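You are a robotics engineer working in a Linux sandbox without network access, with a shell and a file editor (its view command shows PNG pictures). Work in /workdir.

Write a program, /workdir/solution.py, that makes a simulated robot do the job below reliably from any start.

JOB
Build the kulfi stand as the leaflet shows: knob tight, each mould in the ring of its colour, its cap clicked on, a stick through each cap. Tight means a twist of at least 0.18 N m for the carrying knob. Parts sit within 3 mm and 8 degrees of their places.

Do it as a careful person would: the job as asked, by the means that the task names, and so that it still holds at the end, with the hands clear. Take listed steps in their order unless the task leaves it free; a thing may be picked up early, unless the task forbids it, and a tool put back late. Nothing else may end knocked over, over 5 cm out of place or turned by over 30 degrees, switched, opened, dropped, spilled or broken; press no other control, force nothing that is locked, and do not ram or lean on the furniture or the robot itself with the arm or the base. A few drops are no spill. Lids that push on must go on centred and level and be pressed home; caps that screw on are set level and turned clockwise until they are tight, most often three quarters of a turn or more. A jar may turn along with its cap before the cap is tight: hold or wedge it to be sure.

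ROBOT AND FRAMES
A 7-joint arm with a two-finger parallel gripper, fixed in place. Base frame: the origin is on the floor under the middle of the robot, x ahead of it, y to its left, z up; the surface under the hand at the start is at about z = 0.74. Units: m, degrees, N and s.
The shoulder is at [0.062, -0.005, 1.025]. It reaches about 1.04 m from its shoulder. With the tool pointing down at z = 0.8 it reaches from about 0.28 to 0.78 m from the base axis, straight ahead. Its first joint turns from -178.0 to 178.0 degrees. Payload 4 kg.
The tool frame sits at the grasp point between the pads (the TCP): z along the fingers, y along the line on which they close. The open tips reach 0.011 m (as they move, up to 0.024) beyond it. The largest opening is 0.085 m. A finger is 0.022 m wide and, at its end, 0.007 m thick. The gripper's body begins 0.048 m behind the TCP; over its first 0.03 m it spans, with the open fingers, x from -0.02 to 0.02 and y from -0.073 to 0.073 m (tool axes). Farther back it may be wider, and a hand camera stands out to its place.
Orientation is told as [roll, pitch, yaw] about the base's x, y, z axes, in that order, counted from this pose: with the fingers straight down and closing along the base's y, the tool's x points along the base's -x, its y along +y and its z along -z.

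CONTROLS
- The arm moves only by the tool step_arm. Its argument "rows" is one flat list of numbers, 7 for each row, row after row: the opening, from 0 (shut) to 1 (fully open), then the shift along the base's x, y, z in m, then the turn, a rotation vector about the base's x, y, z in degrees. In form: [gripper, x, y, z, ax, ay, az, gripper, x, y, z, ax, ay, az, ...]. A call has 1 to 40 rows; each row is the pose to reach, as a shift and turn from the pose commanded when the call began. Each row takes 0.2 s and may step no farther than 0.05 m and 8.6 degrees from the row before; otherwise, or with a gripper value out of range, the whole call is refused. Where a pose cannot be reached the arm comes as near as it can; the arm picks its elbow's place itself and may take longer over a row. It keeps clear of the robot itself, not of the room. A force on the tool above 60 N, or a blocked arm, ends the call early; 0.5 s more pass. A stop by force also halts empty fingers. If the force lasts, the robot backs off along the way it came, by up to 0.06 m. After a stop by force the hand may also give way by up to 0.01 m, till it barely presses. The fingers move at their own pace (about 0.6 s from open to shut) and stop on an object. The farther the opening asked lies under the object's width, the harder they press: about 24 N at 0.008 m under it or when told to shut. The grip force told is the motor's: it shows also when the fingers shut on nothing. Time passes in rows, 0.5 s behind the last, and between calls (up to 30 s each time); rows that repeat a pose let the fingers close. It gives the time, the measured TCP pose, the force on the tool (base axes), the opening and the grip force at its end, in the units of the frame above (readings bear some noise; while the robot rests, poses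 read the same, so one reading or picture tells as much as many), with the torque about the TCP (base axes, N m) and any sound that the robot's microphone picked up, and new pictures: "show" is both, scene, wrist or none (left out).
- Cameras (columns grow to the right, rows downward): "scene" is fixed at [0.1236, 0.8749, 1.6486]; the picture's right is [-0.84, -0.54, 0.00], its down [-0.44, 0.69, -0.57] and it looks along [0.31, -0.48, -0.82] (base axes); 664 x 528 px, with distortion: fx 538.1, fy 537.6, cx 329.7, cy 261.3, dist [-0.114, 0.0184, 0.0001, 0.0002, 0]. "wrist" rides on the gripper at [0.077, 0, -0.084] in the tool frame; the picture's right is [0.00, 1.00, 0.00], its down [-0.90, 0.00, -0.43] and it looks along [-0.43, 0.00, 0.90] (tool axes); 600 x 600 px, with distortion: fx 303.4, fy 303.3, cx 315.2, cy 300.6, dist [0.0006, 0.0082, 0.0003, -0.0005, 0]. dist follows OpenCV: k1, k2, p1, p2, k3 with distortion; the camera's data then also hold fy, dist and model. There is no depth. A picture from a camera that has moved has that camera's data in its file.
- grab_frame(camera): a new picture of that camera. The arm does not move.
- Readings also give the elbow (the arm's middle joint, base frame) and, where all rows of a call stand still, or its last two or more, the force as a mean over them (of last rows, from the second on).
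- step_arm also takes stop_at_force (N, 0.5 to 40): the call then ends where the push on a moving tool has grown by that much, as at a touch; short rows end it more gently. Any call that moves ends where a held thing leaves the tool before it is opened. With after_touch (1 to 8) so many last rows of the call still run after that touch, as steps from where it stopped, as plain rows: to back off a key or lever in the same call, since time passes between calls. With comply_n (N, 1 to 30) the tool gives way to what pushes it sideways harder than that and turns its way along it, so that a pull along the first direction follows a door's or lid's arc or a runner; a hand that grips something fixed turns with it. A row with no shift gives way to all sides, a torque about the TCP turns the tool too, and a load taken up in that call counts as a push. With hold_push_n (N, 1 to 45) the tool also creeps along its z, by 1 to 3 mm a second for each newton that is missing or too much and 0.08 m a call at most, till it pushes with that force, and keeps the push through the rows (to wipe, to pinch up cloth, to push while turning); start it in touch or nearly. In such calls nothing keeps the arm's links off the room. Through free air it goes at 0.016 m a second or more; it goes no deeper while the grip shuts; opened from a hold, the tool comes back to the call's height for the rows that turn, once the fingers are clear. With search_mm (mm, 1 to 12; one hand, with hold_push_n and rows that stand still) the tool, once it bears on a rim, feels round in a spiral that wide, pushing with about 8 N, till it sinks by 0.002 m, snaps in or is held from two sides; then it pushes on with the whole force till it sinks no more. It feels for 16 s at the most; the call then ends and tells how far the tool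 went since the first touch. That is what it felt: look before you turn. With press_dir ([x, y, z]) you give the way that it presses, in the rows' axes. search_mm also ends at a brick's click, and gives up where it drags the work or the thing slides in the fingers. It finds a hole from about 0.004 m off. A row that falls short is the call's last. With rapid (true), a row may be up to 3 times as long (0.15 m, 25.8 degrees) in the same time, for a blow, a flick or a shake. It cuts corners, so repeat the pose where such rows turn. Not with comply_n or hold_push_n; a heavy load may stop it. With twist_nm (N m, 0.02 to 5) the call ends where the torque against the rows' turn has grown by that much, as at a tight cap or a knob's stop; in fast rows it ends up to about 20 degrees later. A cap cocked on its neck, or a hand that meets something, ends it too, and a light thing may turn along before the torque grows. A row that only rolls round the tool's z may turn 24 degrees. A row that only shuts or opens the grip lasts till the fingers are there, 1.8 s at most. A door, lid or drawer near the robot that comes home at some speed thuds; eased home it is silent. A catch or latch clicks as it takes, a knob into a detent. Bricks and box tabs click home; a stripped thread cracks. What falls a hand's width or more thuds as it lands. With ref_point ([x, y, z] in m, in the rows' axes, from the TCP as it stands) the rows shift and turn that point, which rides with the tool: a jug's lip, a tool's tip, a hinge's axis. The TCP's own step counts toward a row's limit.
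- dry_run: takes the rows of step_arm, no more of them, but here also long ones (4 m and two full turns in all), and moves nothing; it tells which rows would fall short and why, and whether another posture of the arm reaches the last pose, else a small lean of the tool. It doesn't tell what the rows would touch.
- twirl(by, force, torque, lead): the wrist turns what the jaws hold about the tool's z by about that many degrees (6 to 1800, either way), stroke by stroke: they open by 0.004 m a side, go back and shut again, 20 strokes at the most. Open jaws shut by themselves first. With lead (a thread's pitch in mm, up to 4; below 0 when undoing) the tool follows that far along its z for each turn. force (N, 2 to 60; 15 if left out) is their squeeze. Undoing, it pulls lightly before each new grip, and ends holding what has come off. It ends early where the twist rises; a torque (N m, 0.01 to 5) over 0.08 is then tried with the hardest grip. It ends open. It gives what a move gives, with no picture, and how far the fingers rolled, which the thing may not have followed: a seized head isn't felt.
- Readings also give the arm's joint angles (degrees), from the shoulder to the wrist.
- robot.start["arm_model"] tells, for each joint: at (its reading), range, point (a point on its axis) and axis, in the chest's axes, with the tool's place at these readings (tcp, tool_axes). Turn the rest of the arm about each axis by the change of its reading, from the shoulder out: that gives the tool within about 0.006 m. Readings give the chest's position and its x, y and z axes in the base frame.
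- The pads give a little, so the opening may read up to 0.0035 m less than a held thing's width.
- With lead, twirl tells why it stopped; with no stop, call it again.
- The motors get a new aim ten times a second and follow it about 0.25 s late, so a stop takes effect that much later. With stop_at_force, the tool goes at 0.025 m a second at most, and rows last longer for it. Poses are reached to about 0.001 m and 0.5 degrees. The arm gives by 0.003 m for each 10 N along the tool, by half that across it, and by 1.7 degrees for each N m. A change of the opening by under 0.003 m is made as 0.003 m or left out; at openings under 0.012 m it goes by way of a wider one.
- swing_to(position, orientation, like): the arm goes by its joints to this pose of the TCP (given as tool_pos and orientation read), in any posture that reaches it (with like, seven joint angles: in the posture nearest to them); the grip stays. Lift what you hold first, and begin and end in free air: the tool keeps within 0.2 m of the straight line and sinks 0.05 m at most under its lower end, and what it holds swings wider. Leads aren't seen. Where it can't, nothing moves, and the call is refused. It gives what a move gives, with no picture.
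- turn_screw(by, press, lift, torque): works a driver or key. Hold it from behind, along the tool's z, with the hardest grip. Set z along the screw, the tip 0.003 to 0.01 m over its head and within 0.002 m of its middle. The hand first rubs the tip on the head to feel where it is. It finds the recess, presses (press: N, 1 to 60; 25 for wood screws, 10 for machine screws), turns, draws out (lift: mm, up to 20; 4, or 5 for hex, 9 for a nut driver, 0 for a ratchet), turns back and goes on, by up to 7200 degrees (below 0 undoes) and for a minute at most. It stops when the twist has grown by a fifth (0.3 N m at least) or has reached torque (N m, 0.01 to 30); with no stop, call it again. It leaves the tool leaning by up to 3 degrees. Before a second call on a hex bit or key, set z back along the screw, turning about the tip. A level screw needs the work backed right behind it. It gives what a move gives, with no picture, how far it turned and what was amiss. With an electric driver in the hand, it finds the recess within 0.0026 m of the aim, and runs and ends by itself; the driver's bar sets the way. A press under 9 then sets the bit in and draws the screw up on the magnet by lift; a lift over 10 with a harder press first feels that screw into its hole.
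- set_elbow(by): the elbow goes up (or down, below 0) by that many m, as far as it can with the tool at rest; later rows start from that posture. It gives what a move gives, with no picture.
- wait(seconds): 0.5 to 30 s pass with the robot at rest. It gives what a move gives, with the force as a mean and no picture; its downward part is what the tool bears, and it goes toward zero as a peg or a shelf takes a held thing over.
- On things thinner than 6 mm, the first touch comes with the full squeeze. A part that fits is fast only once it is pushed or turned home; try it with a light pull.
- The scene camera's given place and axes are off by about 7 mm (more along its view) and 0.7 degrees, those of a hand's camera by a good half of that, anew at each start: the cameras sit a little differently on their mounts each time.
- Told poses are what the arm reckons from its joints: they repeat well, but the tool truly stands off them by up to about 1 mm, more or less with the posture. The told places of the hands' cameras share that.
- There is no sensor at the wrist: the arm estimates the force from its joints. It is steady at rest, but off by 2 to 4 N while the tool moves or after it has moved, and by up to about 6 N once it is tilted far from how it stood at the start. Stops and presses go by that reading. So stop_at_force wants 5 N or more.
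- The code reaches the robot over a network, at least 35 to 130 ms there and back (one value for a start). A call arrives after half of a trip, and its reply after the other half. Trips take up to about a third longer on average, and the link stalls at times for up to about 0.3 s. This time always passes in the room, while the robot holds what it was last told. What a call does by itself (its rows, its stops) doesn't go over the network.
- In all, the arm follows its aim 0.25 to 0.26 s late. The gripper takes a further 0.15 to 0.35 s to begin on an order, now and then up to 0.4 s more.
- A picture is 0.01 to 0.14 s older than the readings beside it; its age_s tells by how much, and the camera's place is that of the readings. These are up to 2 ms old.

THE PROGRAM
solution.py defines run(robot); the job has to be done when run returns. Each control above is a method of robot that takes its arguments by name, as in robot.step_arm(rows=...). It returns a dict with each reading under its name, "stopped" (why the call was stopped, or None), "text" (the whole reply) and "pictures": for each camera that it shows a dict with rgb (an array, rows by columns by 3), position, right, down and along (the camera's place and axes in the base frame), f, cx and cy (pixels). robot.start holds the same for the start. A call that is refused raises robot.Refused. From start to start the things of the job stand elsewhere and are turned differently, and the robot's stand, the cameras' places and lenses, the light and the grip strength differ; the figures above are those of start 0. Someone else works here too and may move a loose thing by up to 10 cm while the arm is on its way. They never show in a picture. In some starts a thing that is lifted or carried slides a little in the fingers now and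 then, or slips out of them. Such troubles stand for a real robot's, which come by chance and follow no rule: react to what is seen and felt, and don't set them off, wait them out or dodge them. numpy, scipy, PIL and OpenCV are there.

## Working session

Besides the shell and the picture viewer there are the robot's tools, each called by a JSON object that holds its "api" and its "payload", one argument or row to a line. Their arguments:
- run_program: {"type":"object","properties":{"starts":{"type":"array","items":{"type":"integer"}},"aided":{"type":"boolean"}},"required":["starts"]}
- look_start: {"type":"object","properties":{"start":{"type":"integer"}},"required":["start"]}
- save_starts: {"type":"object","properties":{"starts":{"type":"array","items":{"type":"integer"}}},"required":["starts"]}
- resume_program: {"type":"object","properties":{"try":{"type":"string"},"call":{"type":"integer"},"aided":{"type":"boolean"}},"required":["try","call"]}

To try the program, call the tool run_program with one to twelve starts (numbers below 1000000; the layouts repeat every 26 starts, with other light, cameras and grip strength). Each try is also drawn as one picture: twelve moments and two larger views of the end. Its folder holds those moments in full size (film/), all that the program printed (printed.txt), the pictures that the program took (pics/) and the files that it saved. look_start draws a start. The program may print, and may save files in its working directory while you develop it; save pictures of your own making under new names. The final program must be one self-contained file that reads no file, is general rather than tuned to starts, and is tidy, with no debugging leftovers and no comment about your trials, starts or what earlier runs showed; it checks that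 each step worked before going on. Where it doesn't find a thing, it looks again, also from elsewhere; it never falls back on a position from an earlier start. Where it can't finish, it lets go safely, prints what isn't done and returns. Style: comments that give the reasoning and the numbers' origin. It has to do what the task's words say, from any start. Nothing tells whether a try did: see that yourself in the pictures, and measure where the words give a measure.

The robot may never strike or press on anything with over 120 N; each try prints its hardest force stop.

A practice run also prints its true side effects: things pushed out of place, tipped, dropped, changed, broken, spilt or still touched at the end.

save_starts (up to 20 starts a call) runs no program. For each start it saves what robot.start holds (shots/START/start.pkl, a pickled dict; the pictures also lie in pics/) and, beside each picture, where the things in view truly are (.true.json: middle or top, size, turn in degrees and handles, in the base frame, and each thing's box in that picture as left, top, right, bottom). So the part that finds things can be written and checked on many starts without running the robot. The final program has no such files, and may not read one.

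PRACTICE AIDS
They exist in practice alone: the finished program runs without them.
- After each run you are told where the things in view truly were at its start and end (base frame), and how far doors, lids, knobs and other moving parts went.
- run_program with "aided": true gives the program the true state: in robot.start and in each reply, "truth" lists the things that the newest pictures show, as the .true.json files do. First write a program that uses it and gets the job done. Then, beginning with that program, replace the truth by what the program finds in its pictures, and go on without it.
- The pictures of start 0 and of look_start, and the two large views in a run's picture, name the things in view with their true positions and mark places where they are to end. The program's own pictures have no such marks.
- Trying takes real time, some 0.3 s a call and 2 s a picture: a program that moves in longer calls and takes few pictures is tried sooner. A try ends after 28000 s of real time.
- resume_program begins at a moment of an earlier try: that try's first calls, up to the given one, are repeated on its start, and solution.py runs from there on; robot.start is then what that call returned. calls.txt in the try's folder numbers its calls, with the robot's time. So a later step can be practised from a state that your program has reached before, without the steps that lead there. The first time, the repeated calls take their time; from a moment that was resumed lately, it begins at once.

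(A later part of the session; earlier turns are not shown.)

```bash
cd /workdir && wc -l src/*.py && sed -n 1,330p src/90_build.py
```

```text
     7 src/05_head.py
   121 src/10_base.py
   167 src/20_arm.py
    81 src/30_view.py
   132 src/40_shape.py
   103 src/42_parts.py
    72 src/44_hand.py
   118 src/46_maps.py
   188 src/50_fit.py
   281 src/55_search.py
    58 src/58_calib.py
    95 src/60_ground.py
   200 src/65_scene.py
   338 src/70_plan.py
   143 src/80_look.py
   535 src/90_build.py
  2639 total
# ---------------------------------------------------------------- handling a part

TOUCH = 7.0  # N; the force reading is off by up to 4 N while the arm moves
NUDGE = 12.0  # N; gets a part past the rubbing of a close fit
STAND_WEIGHT = 13.0  # N, with dish and plate
SQUEEZE = 10 * MM  # the opening asked lies this far under a part's width; the full force comes at 8 mm


class Handler(Scout):
    """Picks parts up, keeps track of them in the fingers and sets them down."""

    def __init__(self, robot):
        super().__init__(robot)
        self.grip_width = None
        self.gripped = None  # the held part's pose when it was taken, or when it was last seen to have slid
        self.taken_at = None  # the tool's pose then

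    def approach(self, part, move):
        """Takes two close looks on the way to the grip, the last with the fingertips just short of the part.

        Returns the tool's pose for the grip as it has to be after these looks, and how far from it the tool stands.
        """
        tool, opening = move.start @ move.tool, move.opening
        scene, views, relative = self.scene, [], inverse(part.pose) @ tool
        tips = (apply(tool, hand_at(opening).corners[:2]) @ move.way).min()
        clear = min((apply(part.pose, part.shape.surface) @ move.way).max() - tips + 5 * MM, 45 * MM)
        self.planner.note_attempt(tool, opening)
        for height in (clear + 55 * MM, clear):
            target = self.kin.drawn_in(shifted(part.pose @ relative, height * move.way))
            if views:
                self.arm.line(target, 0.02)
            else:
                self.travel(target, opening)
            views.append(self.look())
            scene.close_fit(part, views)
            scene.confirm(self.view)
            if any(place is not None for place in scene.lost.values()):
                self.planner.strike_attempt()
                raise Setback("something has been moved")
        return part.pose @ relative, clear

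    def take(self, part, move):
        arm, scene = self.arm, self.scene
        target, clear = self.approach(part, move)
        if (gap(target, move.start @ move.tool)[1] > 2
                and Room(scene, [part]).of_hand(shifted(target, 2 * MM * Z), move.opening) < 0):
            raise Setback(f"the {part.name} lies otherwise than the grip was planned for")
        way_in = [shifted(target, height * move.way) for height in (clear, 4 * MM, 2 * MM, 0)]
        arm.through(way_in, 4 * MM, stop_at_force=TOUCH)
        log('at grasp', part, target)
        if gap(arm.tool, target)[0] > 3.5 * MM:
            arm.line(self.kin.drawn_in(shifted(arm.aim, clear * move.way)), 0.01)
            scene.lose(part)
            raise Setback(f"the fingers met something on the way to the {part.name}")
        if part.shape is STICK and part.tilt > 80:
            # The tips have to get below its middle, 2.7 mm up. The camera is too coarse for that: feel for the floor.
            arm.line(shifted(target, -5 * MM * Z), 1 * MM, stop_at_force=TOUCH)
            arm.line(shifted(arm.tool, -0.5 * MM * Z))
        self.held = part.at(inverse(arm.tool) @ target @ inverse(move.tool))
        self.gripped, self.grip_width, self.taken_at, part.pose = self.held.pose, move.width, arm.tool, None
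        self.squeeze()
        log('closed', part)

    def lift(self, part, straight):
        arm, start, room = self.arm, self.arm.aim, Room(self.scene)
        way = [shifted(start, 2 * MM * Z)]
        if not straight:
            way = self.planner.way_out(way[0], lambda tool: room.of_both(tool, self.grip_width, self.held))
        way += [self.kin.drawn_in(shifted(way[-1], height * MM * Z)) for height in (4, 12, 24, 38)]
        log('lift', len(way) - 5, (way[-5] - start)[:3, 3] / MM)
        for _ in range(2):  # a part may stick a little, but the stand must not come along
            if arm.through(way, stop_at_force=STAND_WEIGHT - 3):
                break
            way = way[np.argmin([gap(tool, arm.tool)[0] for tool in way[:-1]]) + 1:] + way[-1:]
        else:
            arm.line(start, stop_at_force=TOUCH)
            self.let_go(part)
            self.scene.lose(part)
            raise Setback(f"the {part.name} is caught")
        self.check_grip()
        self.planner.strike_attempt()

    def squeeze(self):
        self.arm.grip(self.grip_width - SQUEEZE)
        self.check_grip()

    def holding(self):
        """The opening reads up to 3.5 mm less than a held part's width."""
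        return self.held is not None and -3.9 * MM < self.arm.width - self.grip_width < 4 * MM

    def check_grip(self):
        if not self.holding():
            raise Setback(f"the {self.held.name} is not in the fingers")

    def sight_held(self):
        """Measures where the part sits in the fingers. It can slide and swivel, but not leave the pads' plane."""
        view = self.look()
        self.check_grip()
        part = self.held.at(view.tool @ self.gripped)
        axes = part.pose[:3, :3] @ turn(Z, heading(part.pose[:3, :3].T @ view.tool[:3, 1]) - 90)
        spin = {DISH: 0.3, PLATE: 2}.get(part.shape, 0)  # the pads square the dish's boss
        pivot = apply(view.tool, (6 if part.shape is STICK else 15) * MM * Z)  # where the pads bear
        how = {"axes": axes, "pivot": pivot}
        if part.shape is STICK:
            by_its_top = norm(apply(self.gripped, STICK.height * Z)) < 20 * MM  # if not, it is only to be laid down
            for _ in range(2 * by_its_top):  # slide and swivel each shift the other's reading a little
                part = Fit(part, [view], (0, 0.5, 0, 0.7, 0, 0), **how).part
                part.pose = shifted(part.pose, stick_slide(part, view) * part.pose[:3, 2])
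                part.pose = turned_about(part.pose, pivot, turn(view.tool[:3, 1], stick_swivel(part, view, pivot)))
            log('held', Fit(part, [view], (0, 0, 0, 0, 0, 0)))
        else:
            fit = track(part, [view], (1, 0.5, 0.4, 0.7, 1.5, spin), (3, 0.5, 4.5, 0.7, 7, 2 * spin), **how)
            if fit.support < 0.4 and not part.shape.keyed:  # a touch can swivel a round part far
                swung = max((Fit(part.at(turned_about(part.pose, pivot, turn(view.tool[:3, 1], angle))), [view],
                                 (3, 0.5, 3, 0.7, 7, 0), wide=True, **how) for angle in range(-100, 101, 20)),
                            key=lambda other: other.support * (other.seen > 0.3))
                fit = swung if swung.support > max(fit.support + 0.2, 0.5) else fit
            log('held', fit)
            part = fit.part
        self.held.pose = inverse(view.tool) @ part.pose
        distance, angle = gap(self.held.pose, self.gripped)
        if distance > 5 * MM or angle > 5:
            self.gripped = self.held.pose
        view.hidden_by = [part]
        return view

    def recheck_held(self):
        """The same on the way to a goal. After a slide the hand needs another pose, and maybe another side, there."""
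        before, view = self.gripped, self.sight_held()
        if self.gripped is not before:
            raise Setback(f"the {self.held.name} has slid in the fingers")
        return view

    def lower(self, goal, stop, slow, force=TOUCH):
        """Lowers the tool to stop above goal, slowly round the heights in slow. Returns the height that it got to."""
        heights = [self.arm.aim[2, 3] - goal[2, 3]]
        while heights[-1] > stop:  # a stop comes 0.25 s late: at 1 mm a row that adds 4 N
            step = np.clip(np.abs(heights[-1] - np.array(slow)).min() - 3 * MM, 1 * MM, 5 * MM)
            heights.append(max(heights[-1] - step, stop))
        self.arm.through([shifted(goal, height * Z) for height in heights], 5 * MM, stop_at_force=force)
        log('lowered', stop / MM, (self.arm.tool[:3, 3] - goal[:3, 3]) / MM)
        self.check_grip()
        return self.arm.tool[2, 3] - goal[2, 3]

    def let_go(self, part):
        """Opens, and draws the fingertips up past the part's top."""
        arm = self.arm
        arm.ease()
        part.pose, self.held = arm.tool @ self.held.pose, None
        arm.grip(self.grip_width + LET_GO)
        if part.shape is CAP and abs(arm.tool[:3, 1] @ part.pose[:3, 2]) > 0.7:  # a pinched cap leans on a finger
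            arm.line(arm.aim @ pose(-20 * MM * Z), 4 * MM)
        tips = apply(arm.tool, hand_at(self.grip_width).corners[:2])[..., 2].min()
        arm.rise(max(apply(part.pose, part.shape.surface)[:, 2].max() - tips + 25 * MM, 0))

    def put_down(self, part):
        """Sets the held part on free table or, failing that, where it came from."""
        rests = self.planner.rests(self.held.at(self.taken_at @ self.held.pose))
        for drop in (0, 5 * MM, 10 * MM):  # if it has slid up between the fingers, they come down before it does
            raised = [(cost, shifted(rest, drop * Z)) for cost, rest in rests]
            if (goal := self.planner.best_goal(self.held, self.grip_width, raised, REST_RISE)) is not None:
                break
        else:
            goal = self.taken_at @ self.held.pose
        self.travel(shifted(goal @ inverse(self.held.pose), REST_RISE * Z))
        self.recheck_held()
        target = goal @ inverse(self.held.pose)
        self.arm.line(shifted(target, 15 * MM * Z))
        tipping = part.shape is CAP and 10 < part.at(goal).tilt < 90
        # Pressed on a board's edge, a stick would be levered out of the fingers.
        self.lower(target, 0 if tipping else -1.5 * MM if part.shape is STICK else -4 * MM, [0])
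        self.let_go(part)
        part.pose = goal
        if tipping or drop:
            self.scene.lose(part)

    def carry_stand(self, shift):
        """Shifts the stand, just clear of the table, by its post or its knob. By the loose spacer it is slid along."""
        arm, scene = self.arm, self.scene
        handle = [part for part in scene.built if part.shape in (STAND, SPACER, KNOB)][-1]
        tool, width = self.planner.stand_grip(handle, shift), ZONES[handle.shape][0].width * MM
        if tool is None:
            raise Setback("there is no way to grip the stand")
        self.travel(shifted(scene.stand.pose @ tool, 55 * MM * Z), width + 14 * MM)
        scene.follow_stand([self.look()])
        start, scene.home = scene.stand.pose @ tool, scene.stand.pose[:3, 3] - scene.put_aside
        if arm.through([shifted(start, 50 * MM * Z), start], 4 * MM, stop_at_force=TOUCH):
            arm.grip(width - SQUEEZE)
            log('text', 'stand gripped', (arm.tool - start)[:3, 3] / MM)
            if arm.rise(12 * MM, 2 * MM):
                log('text', 'stand lifted', (arm.tool - start)[:3, 3] / MM)
                arm.line(shifted(arm.aim, shift), 5 * MM, stop_at_force=STAND_WEIGHT + TOUCH)
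            log('text', 'stand carried', (arm.tool - start)[:3, 3] / MM, shift / MM)
            shift = (arm.tool - start)[:3, 3] * [1, 1, 0]
            arm.line(shifted(start, shift), 1.5 * MM, stop_at_force=STAND_WEIGHT + TOUCH)
            log('text', 'stand down', (arm.tool - start)[:3, 3] / MM)
            arm.ease()
            arm.grip(width + 14 * MM)
            scene.move_built(pose(shift))
        arm.rise(55 * MM)
        scene.follow_stand([self.look()])


# ---------------------------------------------------------------- the job

TIGHT = 0.18  # N m, as the job asks
TRIES = 10  # for each part
PITCH = 1.25 * MM  # of the post's thread, M8
ENTERED = 2.3 * MM  # how far the knob or a cap has to be past its gate before it is turned or pressed


def insist(step, *arguments):
    """Begins a round of looking again, twice at most, if it is cut short."""
    for _ in range(2):
        with contextlib.suppress(Setback):
            return step(*arguments)
    return step(*arguments)


class Builder(Handler):

    def __init__(self, robot):
        super().__init__(robot)
        self.fastened = set()  # what has been pushed, pressed or screwed home
        self.goes = 0  # how often the held part may still be offered to its seat in this grip

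    def vantage(self, hover, carrier):
        """A pose near the hover from which the held part hides little of its carrier."""
        back = -unit((hover[:3, :3] @ (self.mount.true[:3, 3] - self.held.middle)) * [1, 1, 0])
        room, sights = Room(self.scene), []
        for offset in (0, 0.03, 0.06, 0.09, 0.11):
            view = copy.copy(self.view)
            tool = self.kin.drawn_in(shifted(hover, 22 * MM * Z + offset * back))
            view.told, view.width, view.maps = tool @ self.mount.told, self.grip_width, {}
            view.masked, view.hidden_by = [], self.carried(tool)
            edges = apply(carrier.pose, carrier.shape.edges(apply(inverse(carrier.pose), view.eye))[0])
            if offset == 0 or room.of_both(tool, self.grip_width, self.held).min() > 10 * MM:
                sights.append((offset - min(in_sight(view, edges).mean(), 0.55), tool))
        return min(sights, key=cost_of)[1]

    def beside_hole(self, hover):
        """A pose near a stick's hover, from which its tip shows against the plain top of the cap."""
        room, sight = Room(self.scene), hover[:3, :3] @ (self.held.pose - self.mount.true)[:3, 3]
        beyond = 28 * MM * (sight / -sight[2] + Z)  # where the line of sight past the tip meets that top
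        raised = shifted(hover, 12 * MM * Z + 10 * MM * unit(beyond) - beyond)
        return max((self.kin.drawn_in(shifted(raised, side * MM * hover[:3, 1])) for side in (-14, 14)),
                   key=lambda tool: room.of_both(tool, self.grip_width, self.held).sum())

    def insert(self, part, spin):
        """Lines the held part up over its carrier and lowers it past each gate in turn."""
        arm, scene, views, bias = self.arm, self.scene, [], np.zeros(3)
        stick, hover = part.shape is STICK, part.gates[0] + HOVER

        def goal(height=0.0, twist=0):
            seat = seat_of(part) @ spin @ pose(axes=turn(Z, twist))
            return shifted(seat @ inverse(self.held.pose), bias + height * Z)

        def sight():
            if stick:
                self.travel(self.beside_hole(goal(hover)))
            views.append(self.recheck_held())
            scene.follow_stand(views)
            if part.shape in (CAP, STICK):
                scene.follow_mould(part.carrier.carrier if stick else part.carrier, views)

        if not stick:
            self.travel(self.vantage(goal(hover), part.carrier))
            sight()
            self.travel(goal(hover))
        sight()
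        for gate, stop in zip(part.gates, [*(part.gates[1:] + 4 * MM), (-9 if stick else -5) * MM]):
            entered = {KNOB: gate - ENTERED, CAP: gate - ENTERED, STICK: 15 * MM}
            past = entered.get(part.shape, max(stop + 2.5 * MM, 4.5 * MM))  # a higher stop means that it has caught
            lowest = stop + 1.5 * MM if stick else -np.inf  # a stick that meets no bottom is not in the mould
            for way in (0, -1, 1):
                target = goal(0, 3 * way * part.shape.keyed)
                if stick:  # its tip is least certain along the camera's sight
                    target = shifted(target, 2 * MM * way * cross(target[:3, 1], -Z))
                if any(lowest < self.lower(target, stop, [gate, 0], force) < past for force in (TOUCH, NUDGE)):
                    break
                if not stick:  # which would only swivel
                    arm.stay(3, hold_push_n=8, search_mm=4, press_dir=[0, 0, -1])
                    felt = (arm.tool - target)[:3, 3] * [1, 1, 0]
                    log('searched', felt / MM, (arm.tool - target)[2, 3] / MM)
                    arm.ease()
                    if self.lower(shifted(target, felt), stop, [gate, 0]) < past:
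                        bias += felt
                        break
                arm.rise(goal(gate + 5 * MM)[2, 3] - arm.aim[2, 3])
                views.clear()
                sight()
            else:
                self.goes -= 2
                if part.shape in (CAP, STICK):
                    self.inspect()
                raise Setback(f"the {part.name} does not go in")

    def tighten(self, part):
        """Screws the knob down in strokes about the post's axis, to which the hand may be slanted. Returns its twist.

        The torque reading wanders by 0.15 N m while the arm moves, so a stop by it proves nothing. What counts is its
        drop as the fingers open after a stroke: under 0.1 N m for a loose knob, scattered by 0.1 N m for a firm one.
        The pads slip, or the stand turns along, before the thread comes to harm.
        """
        arm, room, start = self.arm, Room(self.scene), self.arm.tool
        axis = apply(start, self.held.middle * [1, 0, 1])
        way_down = max((start @ self.held.pose - seat_of(part))[2, 3], 0)

        def tool_at(angle, turned, push=0.0):
            sunk = min(turned / 360 * PITCH, way_down) + push * arm.GIVE
            return shifted(turned_about(start, axis, turn(Z, angle)), -sunk * Z)

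        def free(angle):
            return (self.kin.margin(tool_at(angle, 0)) > -3
                    and room.of_hand(tool_at(angle, np.inf), self.grip_width + LET_GO) > 3 * MM)

        end, begin = ([0, *itertools.takewhile(free, range(step, 41 * step, step))][-1] for step in (-8, 8))
        angle, turned, twists = 0, 0, []
        while begin - end >= 32 and turned < 360 * (way_down / PITCH + 3) and len(twists) < 10:
            if angle - end < (8 if twists else 32):
                arm.grip(self.grip_width + LET_GO)
                arm.through([tool_at(back, turned) for back in range(angle, begin + 1, 8)], swing=8.2)
                angle = begin
            self.squeeze()
            if not twists:  # while it is loose, as far as the wrist goes
                stroke = range(angle, end, -8)
                arm.through([tool_at(on, turned + angle - on, 2) for on in stroke], swing=8.2, twist_nm=0.2)
                reached = min(stroke, key=lambda on: gap(tool_at(on, 0), arm.tool)[1])
                angle, turned = reached, turned + angle - reached
            # A slow last bit; the push holds the stand against turning along.
```

```bash
cd /workdir && sed -n 330,535p src/90_build.py
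```

```text
            # A slow last bit; the push holds the stand against turning along.
            arm.through([tool_at(on, turned, 4) for on in (angle, angle - 8, angle - 8)], swing=3)
            angle, turned, wound = angle - 8, turned + 8, arm.torque[2]
            arm.grip(self.grip_width + LET_GO)
            twists.append(wound - arm.torque[2])
            log('text', 'stroke', turned, angle, round(twists[-1], 2))
            arm.line(tool_at(angle, turned))
            if np.mean(twists) < 0.1:
                twists.clear()
            if len(twists) >= 4 and np.mean(twists[-4:]) > TIGHT + 0.05:
                return np.mean(twists[-4:])
        return np.mean(twists[2:]) if len(twists) >= 8 else 0.0

    def press(self, clicks):
        """Presses a cap down, 4 N harder each time, until there is one more click. Returns whether it is home.

        A push fit takes 45 N at most, so one that bears more in silence had clicked before, or is seen to sit askew.
        """
        arm, start = self.arm, self.arm.tool
        for _ in range(16):
            if arm.clicks > clicks or arm.force[2] > 48:
                break
            drift = (arm.tool - start)[:3, 3] * [1, 1, 0]  # the loaded arm yields outwards, which would tip the mould
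            if not arm.line(shifted(arm.aim, -4 * arm.GIVE * Z - drift), 1.5 * MM):
                break
        log('text', 'pressed', (self.arm.tool - self.arm.aim)[:3, 3] / MM)
        return arm.clicks > clicks or arm.force[2] > 48

    def straighten(self, cap):
        """Stands a tipped mould upright in its ring again by its cap, turned as far as gives the hand room."""
        scene, now = self.scene, self.arm.tool @ self.held.pose
        sticks = [part for part in scene.loose() if part.carrier is cap and norm(part.middle - now[:3, 3]) < 10 * MM]
        cap.carrier.pose = seat_of(cap.carrier)
        for stick in sticks:
            stick.pose = seat_of(cap) @ stick.seat
        seats = [(gap(seat, now)[1] / 10, seat) for _, seat in self.planner.seats(cap)]
        seat = self.planner.best_goal(self.held, self.grip_width, seats, 5 * MM)
        if seat is not None:
            target = seat @ inverse(self.held.pose)
            if self.arm.line(shifted(target, 5 * MM * Z), 2 * MM, swing=3, stop_at_force=NUDGE):
                self.lower(target, -5 * MM, [0])
        self.let_go(cap)
        cap.pose = seat_of(cap)
        scene.built += [cap, *sticks]
        self.inspect()

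    def advance(self, part):
        """Brings the part one move nearer to being in its place."""
        scene, planner, clicks = self.scene, self.planner, self.arm.clicks
        if self.held is None:
            move, final = planner.next_move(part)
            log('move', part, move, final)
            tipped = part in self.fastened and part.carrier.tilt > 5
            stray = not (part.shape.keyed or stands_in_holder(part) or is_set_on(part) or tipped)
            shift = planner.way_for_stand(part) if move.cost > HEMMED_IN and stray and part in scene.checked else None
            if shift is not None:
                scene.lose(part)  # it may roll once the stand is gone
                self.carry_stand(shift)
                return
            if move is NO_MOVE:
                scene.lose(part)
                raise Setback(f"there was no way to grip the {part.name}")
            started = part.shape in (KNOB, CAP) and is_set_on(part)  # lifting it might lift what it is on
            self.take(part, move)
            if tipped:
                self.straighten(part)
                return
            if started:
                self.finish(part, np.eye(4), clicks)
                return
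            self.lift(part, straight=not stray)
            self.goes = 5 * final
        else:
            self.sight_held()
        self.goes -= 1
        seat = None
        if self.goes >= 0 and part.carrier in scene.built:
            seat = planner.best_goal(self.held, self.grip_width, planner.seats(part), part.gates[0] + HOVER)
        if seat is None:
            self.put_down(part)
            return
        spin = inverse(seat_of(part)) @ seat
        self.insert(part, spin)
        self.finish(part, spin, clicks)

    def finish(self, part, spin, clicks):
        """Fastens a part that has been set on, lets it go and looks at it."""
        scene = self.scene
        if part.shape is KNOB and (twist := self.tighten(part)) > TIGHT:
            print(f"The knob is tightened to {twist:.2f} N m.")
            self.fastened.add(part)
        elif part.shape is CAP and self.press(clicks):
            self.fastened.add(part)
        self.let_go(part)
        part.pose = seat_of(part) @ spin
        views = [self.look()]
        scene.follow_stand(views, [part])
        if part.shape is CAP and part in self.fastened:  # the press has also squared the mould in its ring
            part.carrier.pose = seat_of(part.carrier)
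            part.pose = seat_of(part)
            scene.follow_mould(part.carrier, views, [part])
        scene.check_placed(part, views)

    def in_place(self, part):
        return (part.pose is not None and part.carrier in self.scene.built and off_seat(part) < 3 * MM and part.tilt < 8
                and (part in self.fastened or part.shape not in (KNOB, CAP)))

    def recover(self, part):
        """After a setback: a part that is no longer gripped as planned is let go, and counts as lost."""
        if self.held is not None:
            self.arm.grip(self.grip_width - SQUEEZE)
            if not self.holding():
                self.grip_width = max(self.grip_width, self.arm.width)
                self.let_go(part)
                self.scene.lose(part)

    def part_in_hand(self):
        return next(part for part in self.scene.parts if part.name == self.held.name)

    def next_part(self, tries, most):
        """The part in the hand, or else the leaflet's next; of a kind, far places come first, while there is room."""
        scene = self.scene
        if self.held is not None:
            return self.part_in_hand() if tries[self.part_in_hand()] < most + 4 else None
        ready = [part for before, part in zip(scene.parts, scene.parts[1:])
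                 if part not in scene.built and tries[part] < most
                 and (before if part.carrier is scene.stand else part.carrier) in scene.built]
        return max((part for part in ready if part.shape is ready[0].shape),
                   key=lambda part: self.kin.radius(seat_of(part)[:3, 3]) + 0.01 * bool(tries[part]) - tries[part] // 4,
                   default=None)

    def assemble(self, most):
        scene, tries = self.scene, collections.Counter()
        while part := self.next_part(tries, most):
            tries[part] += 1
            try:
                self.look_around(part)
                if part in scene.lost:
                    tries[part] += 3
                elif not self.in_place(part):
                    self.advance(part)
                if self.in_place(part) and part not in scene.built:
                    scene.built.append(part)
                    scene.checked.clear()
            except Setback as setback:
                log('SETBACK', str(setback))
                print(f"Setback with the {part.name}: {setback}.")
                self.recover(part)
        for _ in range(3):
            if self.held is None and norm(scene.put_aside) > 20 * MM:
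                with contextlib.suppress(Setback):
                    self.look_around(scene.stand)
                    self.carry_stand(-scene.put_aside)

    def inspect(self):
        """Looks at the work from all sides, for a touch can tip a mould in its ring or catch a stick."""
        scene = self.scene
        views = self.circle(scene.stand.middle, 0.07 * (self.held is None))[0]
        scene.follow_stand(views)
        for part in [part for part in scene.built if part.shape in (MOULD, CAP, STICK)]:
            scene.built.remove(part)
            if part.shape is MOULD:
                scene.follow_mould(part, views, tipped=True)
            elif part.shape is STICK:
                part.pose = part.carrier.pose @ part.seat
                scene.check_placed(part, views)
            if self.in_place(part) or any(cap.carrier is part for cap in self.fastened):  # it is righted by its cap
                scene.built.append(part)

    def build(self):
        insist(self.find_area)
        insist(self.survey)
        insist(self.look_around, self.scene.stand)
        log('surveyed')
        self.assemble(TRIES)
        log('final look')
        insist(self.inspect)
        self.assemble(TRIES // 2)

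    def stand_back(self):
        """Sets down anything that is still held, and takes the hand away from the work."""
        if self.held is not None:
            part = self.part_in_hand()
            try:
                self.put_down(part)
            except Setback:
                self.recover(part)
            if self.held is not None:
                self.arm.rise(TABLE_Z - self.arm.aim[2, 3], 3 * MM, stop_at_force=TOUCH)
                self.let_go(part)
        for _ in range(3):  # a move also ends early when a part that has clung to a pad comes off
            with contextlib.suppress(Setback):
                self.travel(self.rest_pose())
                break


def run(robot):
    builder = Builder(robot)
    for step in (builder.build, builder.stand_back):
        try:
            step()
        except Exception as trouble:  # whatever it is, the hand still has to let go and come away
            log('exc')
            print(f"Stopped: {trouble!r}.")
    undone = [part.name for part in builder.scene.parts if part not in builder.scene.built]
    print(f"Not done: {', '.join(undone)}." if undone else "The kulfi stand is built.")
```

```bash
cd /workdir && cat src/65_scene.py src/80_look.py
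```

```text
# ---------------------------------------------------------------- what is known of the scene

class Scene:
    """Where the parts were last seen. A loose part's pose is None while it is held or lost."""

    def __init__(self):
        self.parts = parts_of_the_job()
        self.stand = self.parts[0]
        self.built = [self.stand]  # the parts that are in their places
        self.lost = dict.fromkeys(self.parts)  # the parts to be looked for, each with where to look first, or None
        self.checked = set()  # those that were seen from several sides just now
        self.home = None  # where the stand stood, if the hand has had to carry it aside
        self.holders, self.first_views = [], []
        self.area = self.ground = None

    def others(self, *without):
        names = [part.name for part in without]
        return [part for part in self.parts + self.holders if part.pose is not None and part.name not in names]

    def loose(self):
        return self.others(*self.built, *self.holders)

    def top_disc(self):
        return [part for part in self.built if part.shape.keyed][-1]

    @property
    def put_aside(self):
        return np.zeros(3) if self.home is None else self.stand.pose[:3, 3] - self.home

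    def move_built(self, motion, newly_in=()):
        """Moves the stand with all that is in it, as far as a thing can move that stays flat on the table."""
        moved = motion @ self.stand.pose
        motion = pose([*moved[:2, 3], TABLE_Z], turn(Z, heading(moved[:3, 0]))) @ inverse(self.stand.pose)
        for part in (*self.built, *newly_in):
            part.pose = motion @ part.pose

    def lose(self, part):
        self.lost[part] = part.middle
        if part not in self.built:
            part.pose = None

    def locate(self, wanted, views, region, fallen=False):
        """Looks for parts in the views, the plainest first, since what is found rules out places for the rest.

        With fallen, they may also lie on the stand, and sticks and spacer on their sides.
        """
        if self.ground:  # the leaflet's drawings look like parts
            region = Region(region.frame, region.half, lambda point: self.ground.leaflet[self.ground.cell(point)])
        for part in sorted(wanted, key=lambda part: [part.shape is shape for shape in (SPACER, STICK, STAND)]):
            others = [other for other in self.others(part) if not (part.shape is STICK and other.shape is HOLDER)]
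            if part is self.stand and len(self.built) > 1:
                top = self.top_disc()
                frame = find(top, views, region, self.others(*self.built), axes=[Z], highest=top.pose[2, 3] + 0.015)
                if frame is not None:
                    self.move_built(frame @ inverse(top.pose))
            else:
                axes = [Z] if part.shape in (STICK, SPACER) and not fallen else None
                frame = find(part, views, region, others, axes=axes, before=self.first_views)
                if frame is None and fallen and part.carrier in self.built and self.stand.pose is not None:
                    frame = find_on_carrier(part, views, others)
                    if frame is None and part.shape is not STICK:  # having no colour, the spacer is easily imagined
                        beneath = Region(self.stand.pose, (0.1, 0.1)) if part.shape is SPACER else region
                        frame = find(part, views, beneath, others, highest=TABLE_Z + 0.1)
                part.pose = None if frame is None else self.grounded(part.at(frame), views)
                if frame is not None and part is self.stand:
                    self.move_built(np.eye(4))
            if frame is None:
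                self.lost.setdefault(part)
                continue
            self.lost.pop(part, None)
            self.checked.add(part)
            if stands_in_holder(part):
                self.holders = [holder_of(part)] + [holder for holder in self.holders
                                                    if norm(holder.middle - holder_of(part).middle) > 15 * MM]

    def map_ground(self, views):
        self.ground = Ground(views, self.area.grown((0.27, 0.3)), self.others())
        if len(self.holders) == 4:
            self.ground.boards = np.vstack([self.ground.boards, sockets_beside(self.holders, self.area.frame[:3, 0])])

    def grounded(self, part, views):
        """Where a fit has come out below the table or a board, it is made again with the part resting on that."""
        points = apply(part.pose, part.shape.surface)
        sunk = ((TABLE_Z if self.ground is None else self.ground.floor[self.ground.cell(points)]) - points[:, 2]).max()
        if sunk < 1 * MM:
            return part.pose
        raised, spin = part.at(shifted(part.pose, sunk * Z)), part.shape.keyed or 45 < part.tilt < 135
        log('grounded', part.name, sunk / MM)
        return track(raised, showing(raised, views) or views, (2, 2, 0, 0, 0, 2 * spin), (4, 4, 0, 0, 0, 3 * spin),
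                     self.others(part)).pose

    def update(self, views, region):
        """Checks the loose parts that the views show well, and looks for all that are lost."""
        for part in self.loose():
            near, others = showing(part, views), self.others(part)
            fit = settle(part, near, others) if len(near) > 1 else None
            if fit is not None and holds_up(fit, near, others):
                part.pose = self.grounded(fit.part, views)
                self.checked.add(part)
            elif fit is not None and fit.seen > 1.7 and region.holds(part.middle):
                log('gone', fit, paint_share(fit.part, near, others), part.name)
                self.lose(part)
        self.locate(self.lost, views, region, fallen=True)

    def confirm(self, view):
        """Gives up the loose parts that a view should show plainly, and does not."""
        for part in self.loose():
            if part not in self.checked and norm(part.middle - view.eye) < 0.3 and showing(part, [view]):
                others = self.others(part)
                match = Match.of_part(part, view, 4, others)
                if match.share > 0.7:
                    log('confirm', part, match.support(2.5).mean(), paint_share(part, [view], others))
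                    if match.support(2.5).mean() + 0.5 * paint_share(part, [view], others) < 0.55:
                        self.lose(part)

    def close_fit(self, part, views):
        """Refines a loose part's pose from close by. Height and tilt are known well from the survey's wider base."""
        others = self.others(part)
        tilt, spin = abs(wrap(part.tilt, 90)) > 0.01, part.shape.keyed or 45 < part.tilt < 135
        fit = track(part, views, (1.5, 1.5, 0.5, tilt, tilt, 2 * spin), (5, 5, 0.7, 3 * tilt, 3 * tilt, 6 * spin),
                    others)
        log('close', fit, round(paint_share(fit.part, views, others), 2))
        least = 0.2 if part.shape is STICK else 0.4  # bamboo hardly stands out against a board
        seen, support = fit.evidence(views[-1:])  # it may have been moved since the view before
        if seen < 0.2 or support > least and paint_share(fit.part, views[-1:], others) > 0.2:
            part.pose = fit.pose
        elif part in self.checked:
            self.checked.remove(part)  # it is trusted this once
        else:
            self.lose(part)

    def follow_stand(self, views, newly_in=()):
        """Follows the stand, which any touch may shift. Its turn shows well only once the plate is on."""
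        riders = [*self.built[1:], *newly_in]
        turning = any(part.shape is PLATE for part in self.built)
        fit = track(self.stand, views, (1.5, 1.5, 0.3, 0, 0, 1.5 * turning), (6, 6, 0.3, 0, 0, 10 * turning),
                    self.others(self.stand, *riders), riders=riders)
        log('stand', fit)
        seen, support = fit.evidence(views[-1:])
        if seen > 0.4 and support > 0.3:
            self.move_built(fit.motion, newly_in)
        elif seen > 0.4 and self.stand not in self.checked:
            for part in (self.stand, *newly_in):
                self.lose(part)
            raise Setback("the stand is not where it was")

    def follow_mould(self, mould, views, newly_in=(), tipped=False):
        """A mould, with any cap on it. It has 1 mm of play in its ring, and a knock can tip it by 20 degrees."""
        riders, more = [part for part in (*self.built, *newly_in) if part.carrier is mould], 3 if tipped else 1
        fit = track(mould, views, (0.7, 0.7, 0.2, 0.7, 0.7, 0), more * np.array([1.2, 1.2, 0.5, 3, 3, 0]),
                    self.others(mould, *riders), pivot=apply(mould.pose, mould.gates[0] * Z), riders=riders)
        log('carrier', fit)
        if fit.seen > 0.2 and fit.support > 0.35 and off_seat(fit.part) < more * 3.5 * MM:
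            for part in (mould, *riders):
                part.pose = fit.motion @ part.pose

    def check_placed(self, part, views):
        """Looks whether a part that was left on its seat is there, or else near it."""
        tilt, spin = 1.0 * (part.shape in (MOULD, CAP, STICK)), 1.5 * (part.shape is PLATE)
        fit = track(part, views, (0.7, 0.7, 0.3, tilt, tilt, spin), (1.2, 1.2, 4, 3, 3, spin), self.others(part))
        log('placed', fit, round(off_seat(fit.part) / MM, 1))
        if fit.support < 0.3:
            self.lose(part)
        elif tilt or off_seat(fit.part) > 3 * MM:
            part.pose = fit.pose
        else:  # the post holds it better than it can be seen
            part.pose = part.pose @ pose(axes=turn(Z, fit.change[5]))


class Room:
    """How much room the hand, and what it holds, has among the things of the scene."""

    def __init__(self, scene, without=(), touched=None):
        nothing, ground = np.zeros((0, 3)), scene.ground
        self.things = np.vstack([ground.clutter if ground else nothing]
                                + [apply(part.pose, part.shape.surface) for part in scene.others(*without)])
        self.boards = ground.boards if ground else nothing
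        self.touched = apply(touched.pose, touched.shape.surface) if touched else nothing

    def of_hand(self, tool, width):
        """The pads may all but touch the floor and the part that they grip, but a board's edge is less certain."""
        hand, back = hand_at(width), inverse(tool)
        corners = apply(tool, hand.corners)

        def distances(points):
            return hand.distances(apply(back, points[within(points, corners.reshape(-1, 3), FAR)]))

        lowest, to_boards = corners[..., 2].min(1), distances(self.boards)
        least = np.min([to_boards, distances(self.touched), lowest - TABLE_Z], axis=0)
        if least[:2].min() < 0.2 * MM or least[2:].min() < 2 * MM:
            return -MM
        return min(distances(self.things).min(), to_boards.min() + 2 * MM if lowest.min() < BOARD_Z else FAR)

    def of_part(self, shape, frame):
        points = apply(frame, shape.surface)
        near = np.vstack([cloud[within(cloud, points, FAR)] for cloud in (self.things, self.boards)])
        return min(shape.distance(apply(inverse(frame), near)).min(initial=FAR), points[:, 2].min() - TABLE_Z)

    def of_both(self, tool, width, held):
        return np.array([self.of_hand(tool, width), self.of_part(held.shape, tool @ held.pose) if held else FAR])
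# ---------------------------------------------------------------- going about and looking

# Viewpoints 0.3 m above the work area: the camera's place (x, y), what it looks at (x, y) and the hand's roll.
# The rolls differ so that calibration can tell the mount's error from the parts' places.
TOUR = (((-0.12, -0.46), (0.05, -0.42), -60), ((-0.12, -0.26), (0.05, -0.22), 60), ((-0.12, -0.06), (0.05, -0.04), -70),
        ((-0.12, 0.14), (0.05, 0.12), 75), ((-0.14, 0.36), (0.0, 0.32), -60), ((0.08, 0.33), (-0.02, 0.33), 0),
        ((0.08, 0.1), (0.01, 0.1), -60), ((0.08, -0.1), (0.01, -0.12), 60), ((0.08, -0.28), (0.01, -0.29), 0),
        ((0.08, -0.46), (0.01, -0.44), -40))
OUTER_TOUR = (*(((0.1, y), (0.25, y), 0) for y in (-0.25, -0.4, -0.55)), ((0.0, -0.6), (0.0, -0.62), 0),
              *(((-0.22, y), (-0.28, y), 0) for y in (-0.6, -0.4, -0.2, 0.0, 0.2, 0.4, 0.55)),
              ((-0.05, 0.55), (0.05, 0.55), 0), ((0.02, 0.42), (0.15, 0.5), 0))
CIRCLE = tuple((eye, (0, 0), 0) for eye in ((-0.11, -0.1), (0.02, -0.05), (0.02, 0.05), (-0.11, 0.1)))


class Scout:
    """Takes the hand from place to place past all that is known, and keeps the scene up to date."""

    def __init__(self, robot):
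        self.arm, self.mount, self.scene = Arm(robot), Mount(), Scene()
        self.kin = self.arm.kin
        self.planner = Planner(self.scene, self.kin)
        self.held = None  # the part in the fingers, with its pose in the tool's frame
        self.view = View(robot.start["pictures"]["wrist"], self.mount, self.arm.width)
        self.mount.note(self.arm.tool, self.view.told)

    def look(self):
        self.arm.stay(show="wrist")  # one row at rest outlasts the picture's age
        self.view = View(self.arm.reply["pictures"]["wrist"], self.mount, round(self.arm.width, 3))
        self.mount.note(self.arm.tool, self.view.told)
        return self.view

    def carried(self, tool):
        return [] if self.held is None else [self.held.at(tool @ self.held.pose)]

    def travel(self, target, opening=None):
        """Goes to a pose; any new opening is made once the hand has come up."""
        room, width = Room(self.scene), round(self.arm.width, 3)

        def room_at(tool, leaving=False):
            return room.of_both(tool, width if leaving else opening or width, self.held)

        if self.arm.astray():
            log('astray')
            self.arm.through(self.planner.route(self.arm.tool, self.rest_pose(), room_at)[0])
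            self.arm.swing(self.rest_pose())
        up, onward = self.planner.route(self.arm.tool, target, room_at)
        if gap(self.arm.tool, up[-1])[0] < 2 * MM or self.arm.through(up):
            self.arm.opening = opening or self.arm.opening
            self.arm.through(onward)
        distance, angle = gap(self.arm.tool, target)
        if distance > 1.6 * MM or angle > 0.9:  # in free air the arm does better, so aim has lost track
            log('aim off', distance / MM, angle)
            self.arm.aim = self.arm.tool
        if distance > 8 * MM or angle > 4:
            raise Setback(f"the arm stopped short ({self.arm.reply['stopped']})")

    def viewpoint(self, eye, target, roll):
        """The tool's pose for a picture of target from as near to eye, and as nearly so rolled, as the arm can."""
        clear_middle = unit([-0.17 if self.held is None else 0.15, 0, 1])  # of what the hand leaves of the picture
        azimuth = self.kin.azimuth(eye)
        for out, share in sorted(itertools.product(np.arange(-0.45, 0.3, 0.01), (1, 0.8, 0.6, 0.3, 0)),
                                 key=lambda choice: abs(choice[0]) - 0.1 * choice[1]):
            place, axes = eye + out * towards(azimuth), tool_axes(azimuth + share * roll)
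            axes = shortest_turn(axes @ clear_middle, unit(target - place)) @ axes
            tool = pose(place - axes @ self.mount.true[:3, 3], axes)
            if self.kin.margin(tool) > 2 and abs(self.kin.joints(tool)[4]) < 80:
                return tool
        return None

    def tour(self, frame, stops):
        views, room = [], Room(self.scene)
        height, opening = (0.3, Arm.FULL_OPENING) if self.held is None else (0.33 + self.held.shape.height, None)
        for eye, target, roll in stops:
            tool = self.viewpoint(apply(frame, [*eye, height]), apply(frame, [*target, 0]), roll)
            if tool is not None and room.of_hand(tool, Arm.FULL_OPENING) >= FAR:
                self.travel(tool, opening)
                views.append(self.look())
                self.view.masked = self.carried(self.view.tool)
        return views

    def rest_pose(self):
        """Fingers down, in front of the boards and well above the finished stand."""
        return self.kin.from_polar([self.kin.azimuth(self.arm.tool[:3, 3]), 0.48, TABLE_Z + 0.29, 0, 0, 0, 0])

    def find_area(self):
        """Takes up the arm's working posture and finds the boards, by looking round if the fixed camera misses one."""
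        self.arm.swing(self.rest_pose())
        area, views = work_area([View(self.arm.robot.start["pictures"]["scene"])], self.kin), []
        middle = 0 if area is None else self.kin.azimuth(area.frame[:3, 3])
        for ways in (middle + np.arange(-40, 41, 20), np.arange(-90, 91, 20)):  # farther round stands the robot's mast
            if area is None or not 0.3 < area.half[1] < 0.45:  # together the boards span 0.75 m
                stops = [(0.5 * towards(way)[:2], 0.58 * towards(way)[:2], 0) for way in np.clip(ways, -90, 90)]
                views += self.tour(pose([*self.kin.shoulder[:2], TABLE_Z + 0.1]), stops)
                self.mount.grey = table_grey(views)
                area = work_area(views, self.kin)
        if area is None:
            raise Setback("the boards with the parts were not found")
        self.scene.area = area

    def survey(self):
        """The first look at everything, which also calibrates the camera."""
        scene = self.scene
        views = self.tour(scene.area.frame, TOUR)
        calibrate_by_hand(views)
        self.mount.grey = table_grey(views)
        scene.area = work_area(views, self.kin) or scene.area
        large = [part for part in scene.parts if part.shape in (STAND, DISH, PLATE, MOULD)]
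        scene.locate(large, views, scene.area.grown(0.2))
        calibrate_by_parts(views, scene.others())
        scene.locate([part for part in scene.parts if part.pose is None or part in large], views, scene.area.grown(0.2))
        scene.map_ground(views)
        self.search()
        scene.first_views = views
        for view in views:
            view.maps.clear()

    def search(self):
        """Looks all over the table for the parts that are lost, and checks the others."""
        scene, views = self.scene, []
        for stops in (TOUR, OUTER_TOUR):
            if scene.lost:
                views += self.tour(scene.area.frame, stops)
                scene.update(views, scene.area.grown(0.3))
                scene.map_ground(views)

    def circle(self, place, height=0.0):
        """Views of a place on the table, or that high above it, from four sides; and the region that they cover."""
        frame = pose([*place[:2], TABLE_Z + height], turn(Z, self.kin.azimuth(place)))
        return self.tour(frame, CIRCLE), Region(frame, (0.16, 0.16))

    def look_around(self, wanted):
        """Looks for the lost parts near where they were, and everywhere if the wanted one or the stand is not there."""
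        scene = self.scene
        for part, place in list(scene.lost.items()):
            if part in scene.lost and place is not None:
                log('around', part.name)
                scene.lost[part] = None
                scene.update(*self.circle(place))
                wanted = part if part in scene.lost else wanted
        if wanted in scene.lost or scene.stand in scene.lost:
            self.search()
        if scene.stand in scene.lost:
            raise Setback("the stand was not found")
```

```bash
cd /workdir && cat mont.py; cat t77.py; ls runs/052_start163/pics/*wrist.png | head -40 | tr '\n' ' '; cat runs/052_start163/pics/041_wrist.json
```

```text
import cv2, numpy as np, sys
def mont(files, out, cols=3, scale=1.0, labels=None):
    ims=[cv2.imread(f) if isinstance(f,str) else f for f in files]
    h=max(i.shape[0] for i in ims); w=max(i.shape[1] for i in ims)
    rows=(len(ims)+cols-1)//cols
    M=np.zeros((rows*h,cols*w,3),np.uint8)
    for k,i in enumerate(ims):
        r,c=divmod(k,cols); M[r*h:r*h+i.shape[0],c*w:c*w+i.shape[1]]=i
        if labels: cv2.putText(M,str(labels[k]),(c*w+5,r*h+22),0,0.7,(0,255,255),2)
    if scale!=1: M=cv2.resize(M,None,fx=scale,fy=scale,interpolation=cv2.INTER_AREA if scale<1 else cv2.INTER_CUBIC)
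    cv2.imwrite(out,M)
if __name__=='__main__':
    mont(sys.argv[4:],sys.argv[1],int(sys.argv[2]),float(sys.argv[3]),[f.split('/')[-1][:-4] for f in sys.argv[4:]])
from rv import *
import json
R=Run('045_start161'); 
print([ (v['n'],v['call'],v['held'] and v['held'][0],len(v['built'])) for v in R.d['views'][-9:]])
def V(n,w=0.085):
    f='runs/044_start161/pics/%03d_wrist'%n
    return View(json.load(open(f+'.json'))|dict(rgb=cv2.imread(f+'.png')[...,::-1]),R.m,w)
def scene():
    S=R.scene([v['n'] for v in R.d['views'] if v['n']>1000][-1]); S.lost={}; S.first_views=[R.view(n) for n in range(1,11)]; return S
if __name__=='__main__':
  for ns in ((97,100,102,104),(114,118,120,122),(132,135,138,140)):
    S=scene(); p=S.by['spacer tube']; place=p.middle; S.lose(p); STAT.clear()
    W=[V(n) for n in ns]; S.update(W,Region(pose([*place[:2],TABLE_Z]),(.16,.16)))
    for s in STAT: print(s[0],np.array(s[1:5]),s[5].middle,s[5].tilt)
    if p.pose is not None:
        P=Planner(S,R.K); mv,f=P.next_move(p); print(mv.cost,f,mv.opening,mv.way)
        if mv.cost<99:
            T=mv.start@mv.tool; print(T,angle_between(T[:3,2],-Z)); room=Room(S,[p],p)
            print(hand_at(mv.opening).distances(apply(inverse(T),room.things))*1000)
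    print()
runs/052_start163/pics/000_wrist.png runs/052_start163/pics/005_wrist.png runs/052_start163/pics/008_wrist.png runs/052_start163/pics/011_wrist.png runs/052_start163/pics/016_wrist.png runs/052_start163/pics/020_wrist.png runs/052_start163/pics/023_wrist.png runs/052_start163/pics/027_wrist.png runs/052_start163/pics/030_wrist.png runs/052_start163/pics/033_wrist.png runs/052_start163/pics/036_wrist.png runs/052_start163/pics/039_wrist.png runs/052_start163/pics/041_wrist.png runs/052_start163/pics/049_wrist.png runs/052_start163/pics/051_wrist.png runs/052_start163/pics/058_wrist.png runs/052_start163/pics/062_wrist.png runs/052_start163/pics/064_wrist.png runs/052_start163/pics/071_wrist.png runs/052_start163/pics/074_wrist.png runs/052_start163/pics/082_wrist.png runs/052_start163/pics/086_wrist.png runs/052_start163/pics/089_wrist.png runs/052_start163/pics/091_wrist.png runs/052_start163/pics/093_wrist.png runs/052_start163/pics/096_wrist.png runs/052_start163/pics/098_wrist.png runs/052_start163/pics/105_wrist.png runs/052_start163/pics/107_wrist.png runs/052_start163/pics/114_wrist.png runs/052_start163/pics/118_wrist.png runs/052_start163/pics/121_wrist.png runs/052_start163/pics/123_wrist.png runs/052_start163/pics/125_wrist.png runs/052_start163/pics/128_wrist.png runs/052_start163/pics/130_wrist.png runs/052_start163/pics/135_wrist.png runs/052_start163/pics/139_wrist.png runs/052_start163/pics/141_wrist.png runs/052_start163/pics/143_wrist.png {"position": [0.7561, 0.5038, 0.9127], "right": [0.0047, -1.0, -0.003], "down": [-0.9792, -0.004, -0.2027], "along": [0.2027, 0.0038, -0.9792], "f": 303.4, "cx": 315.2, "cy": 300.6, "fy": 303.3, "dist": [0.0006, 0.0082, 0.0003, -0.0005, 0], "model": "radial", "age_s": 0.044}
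```

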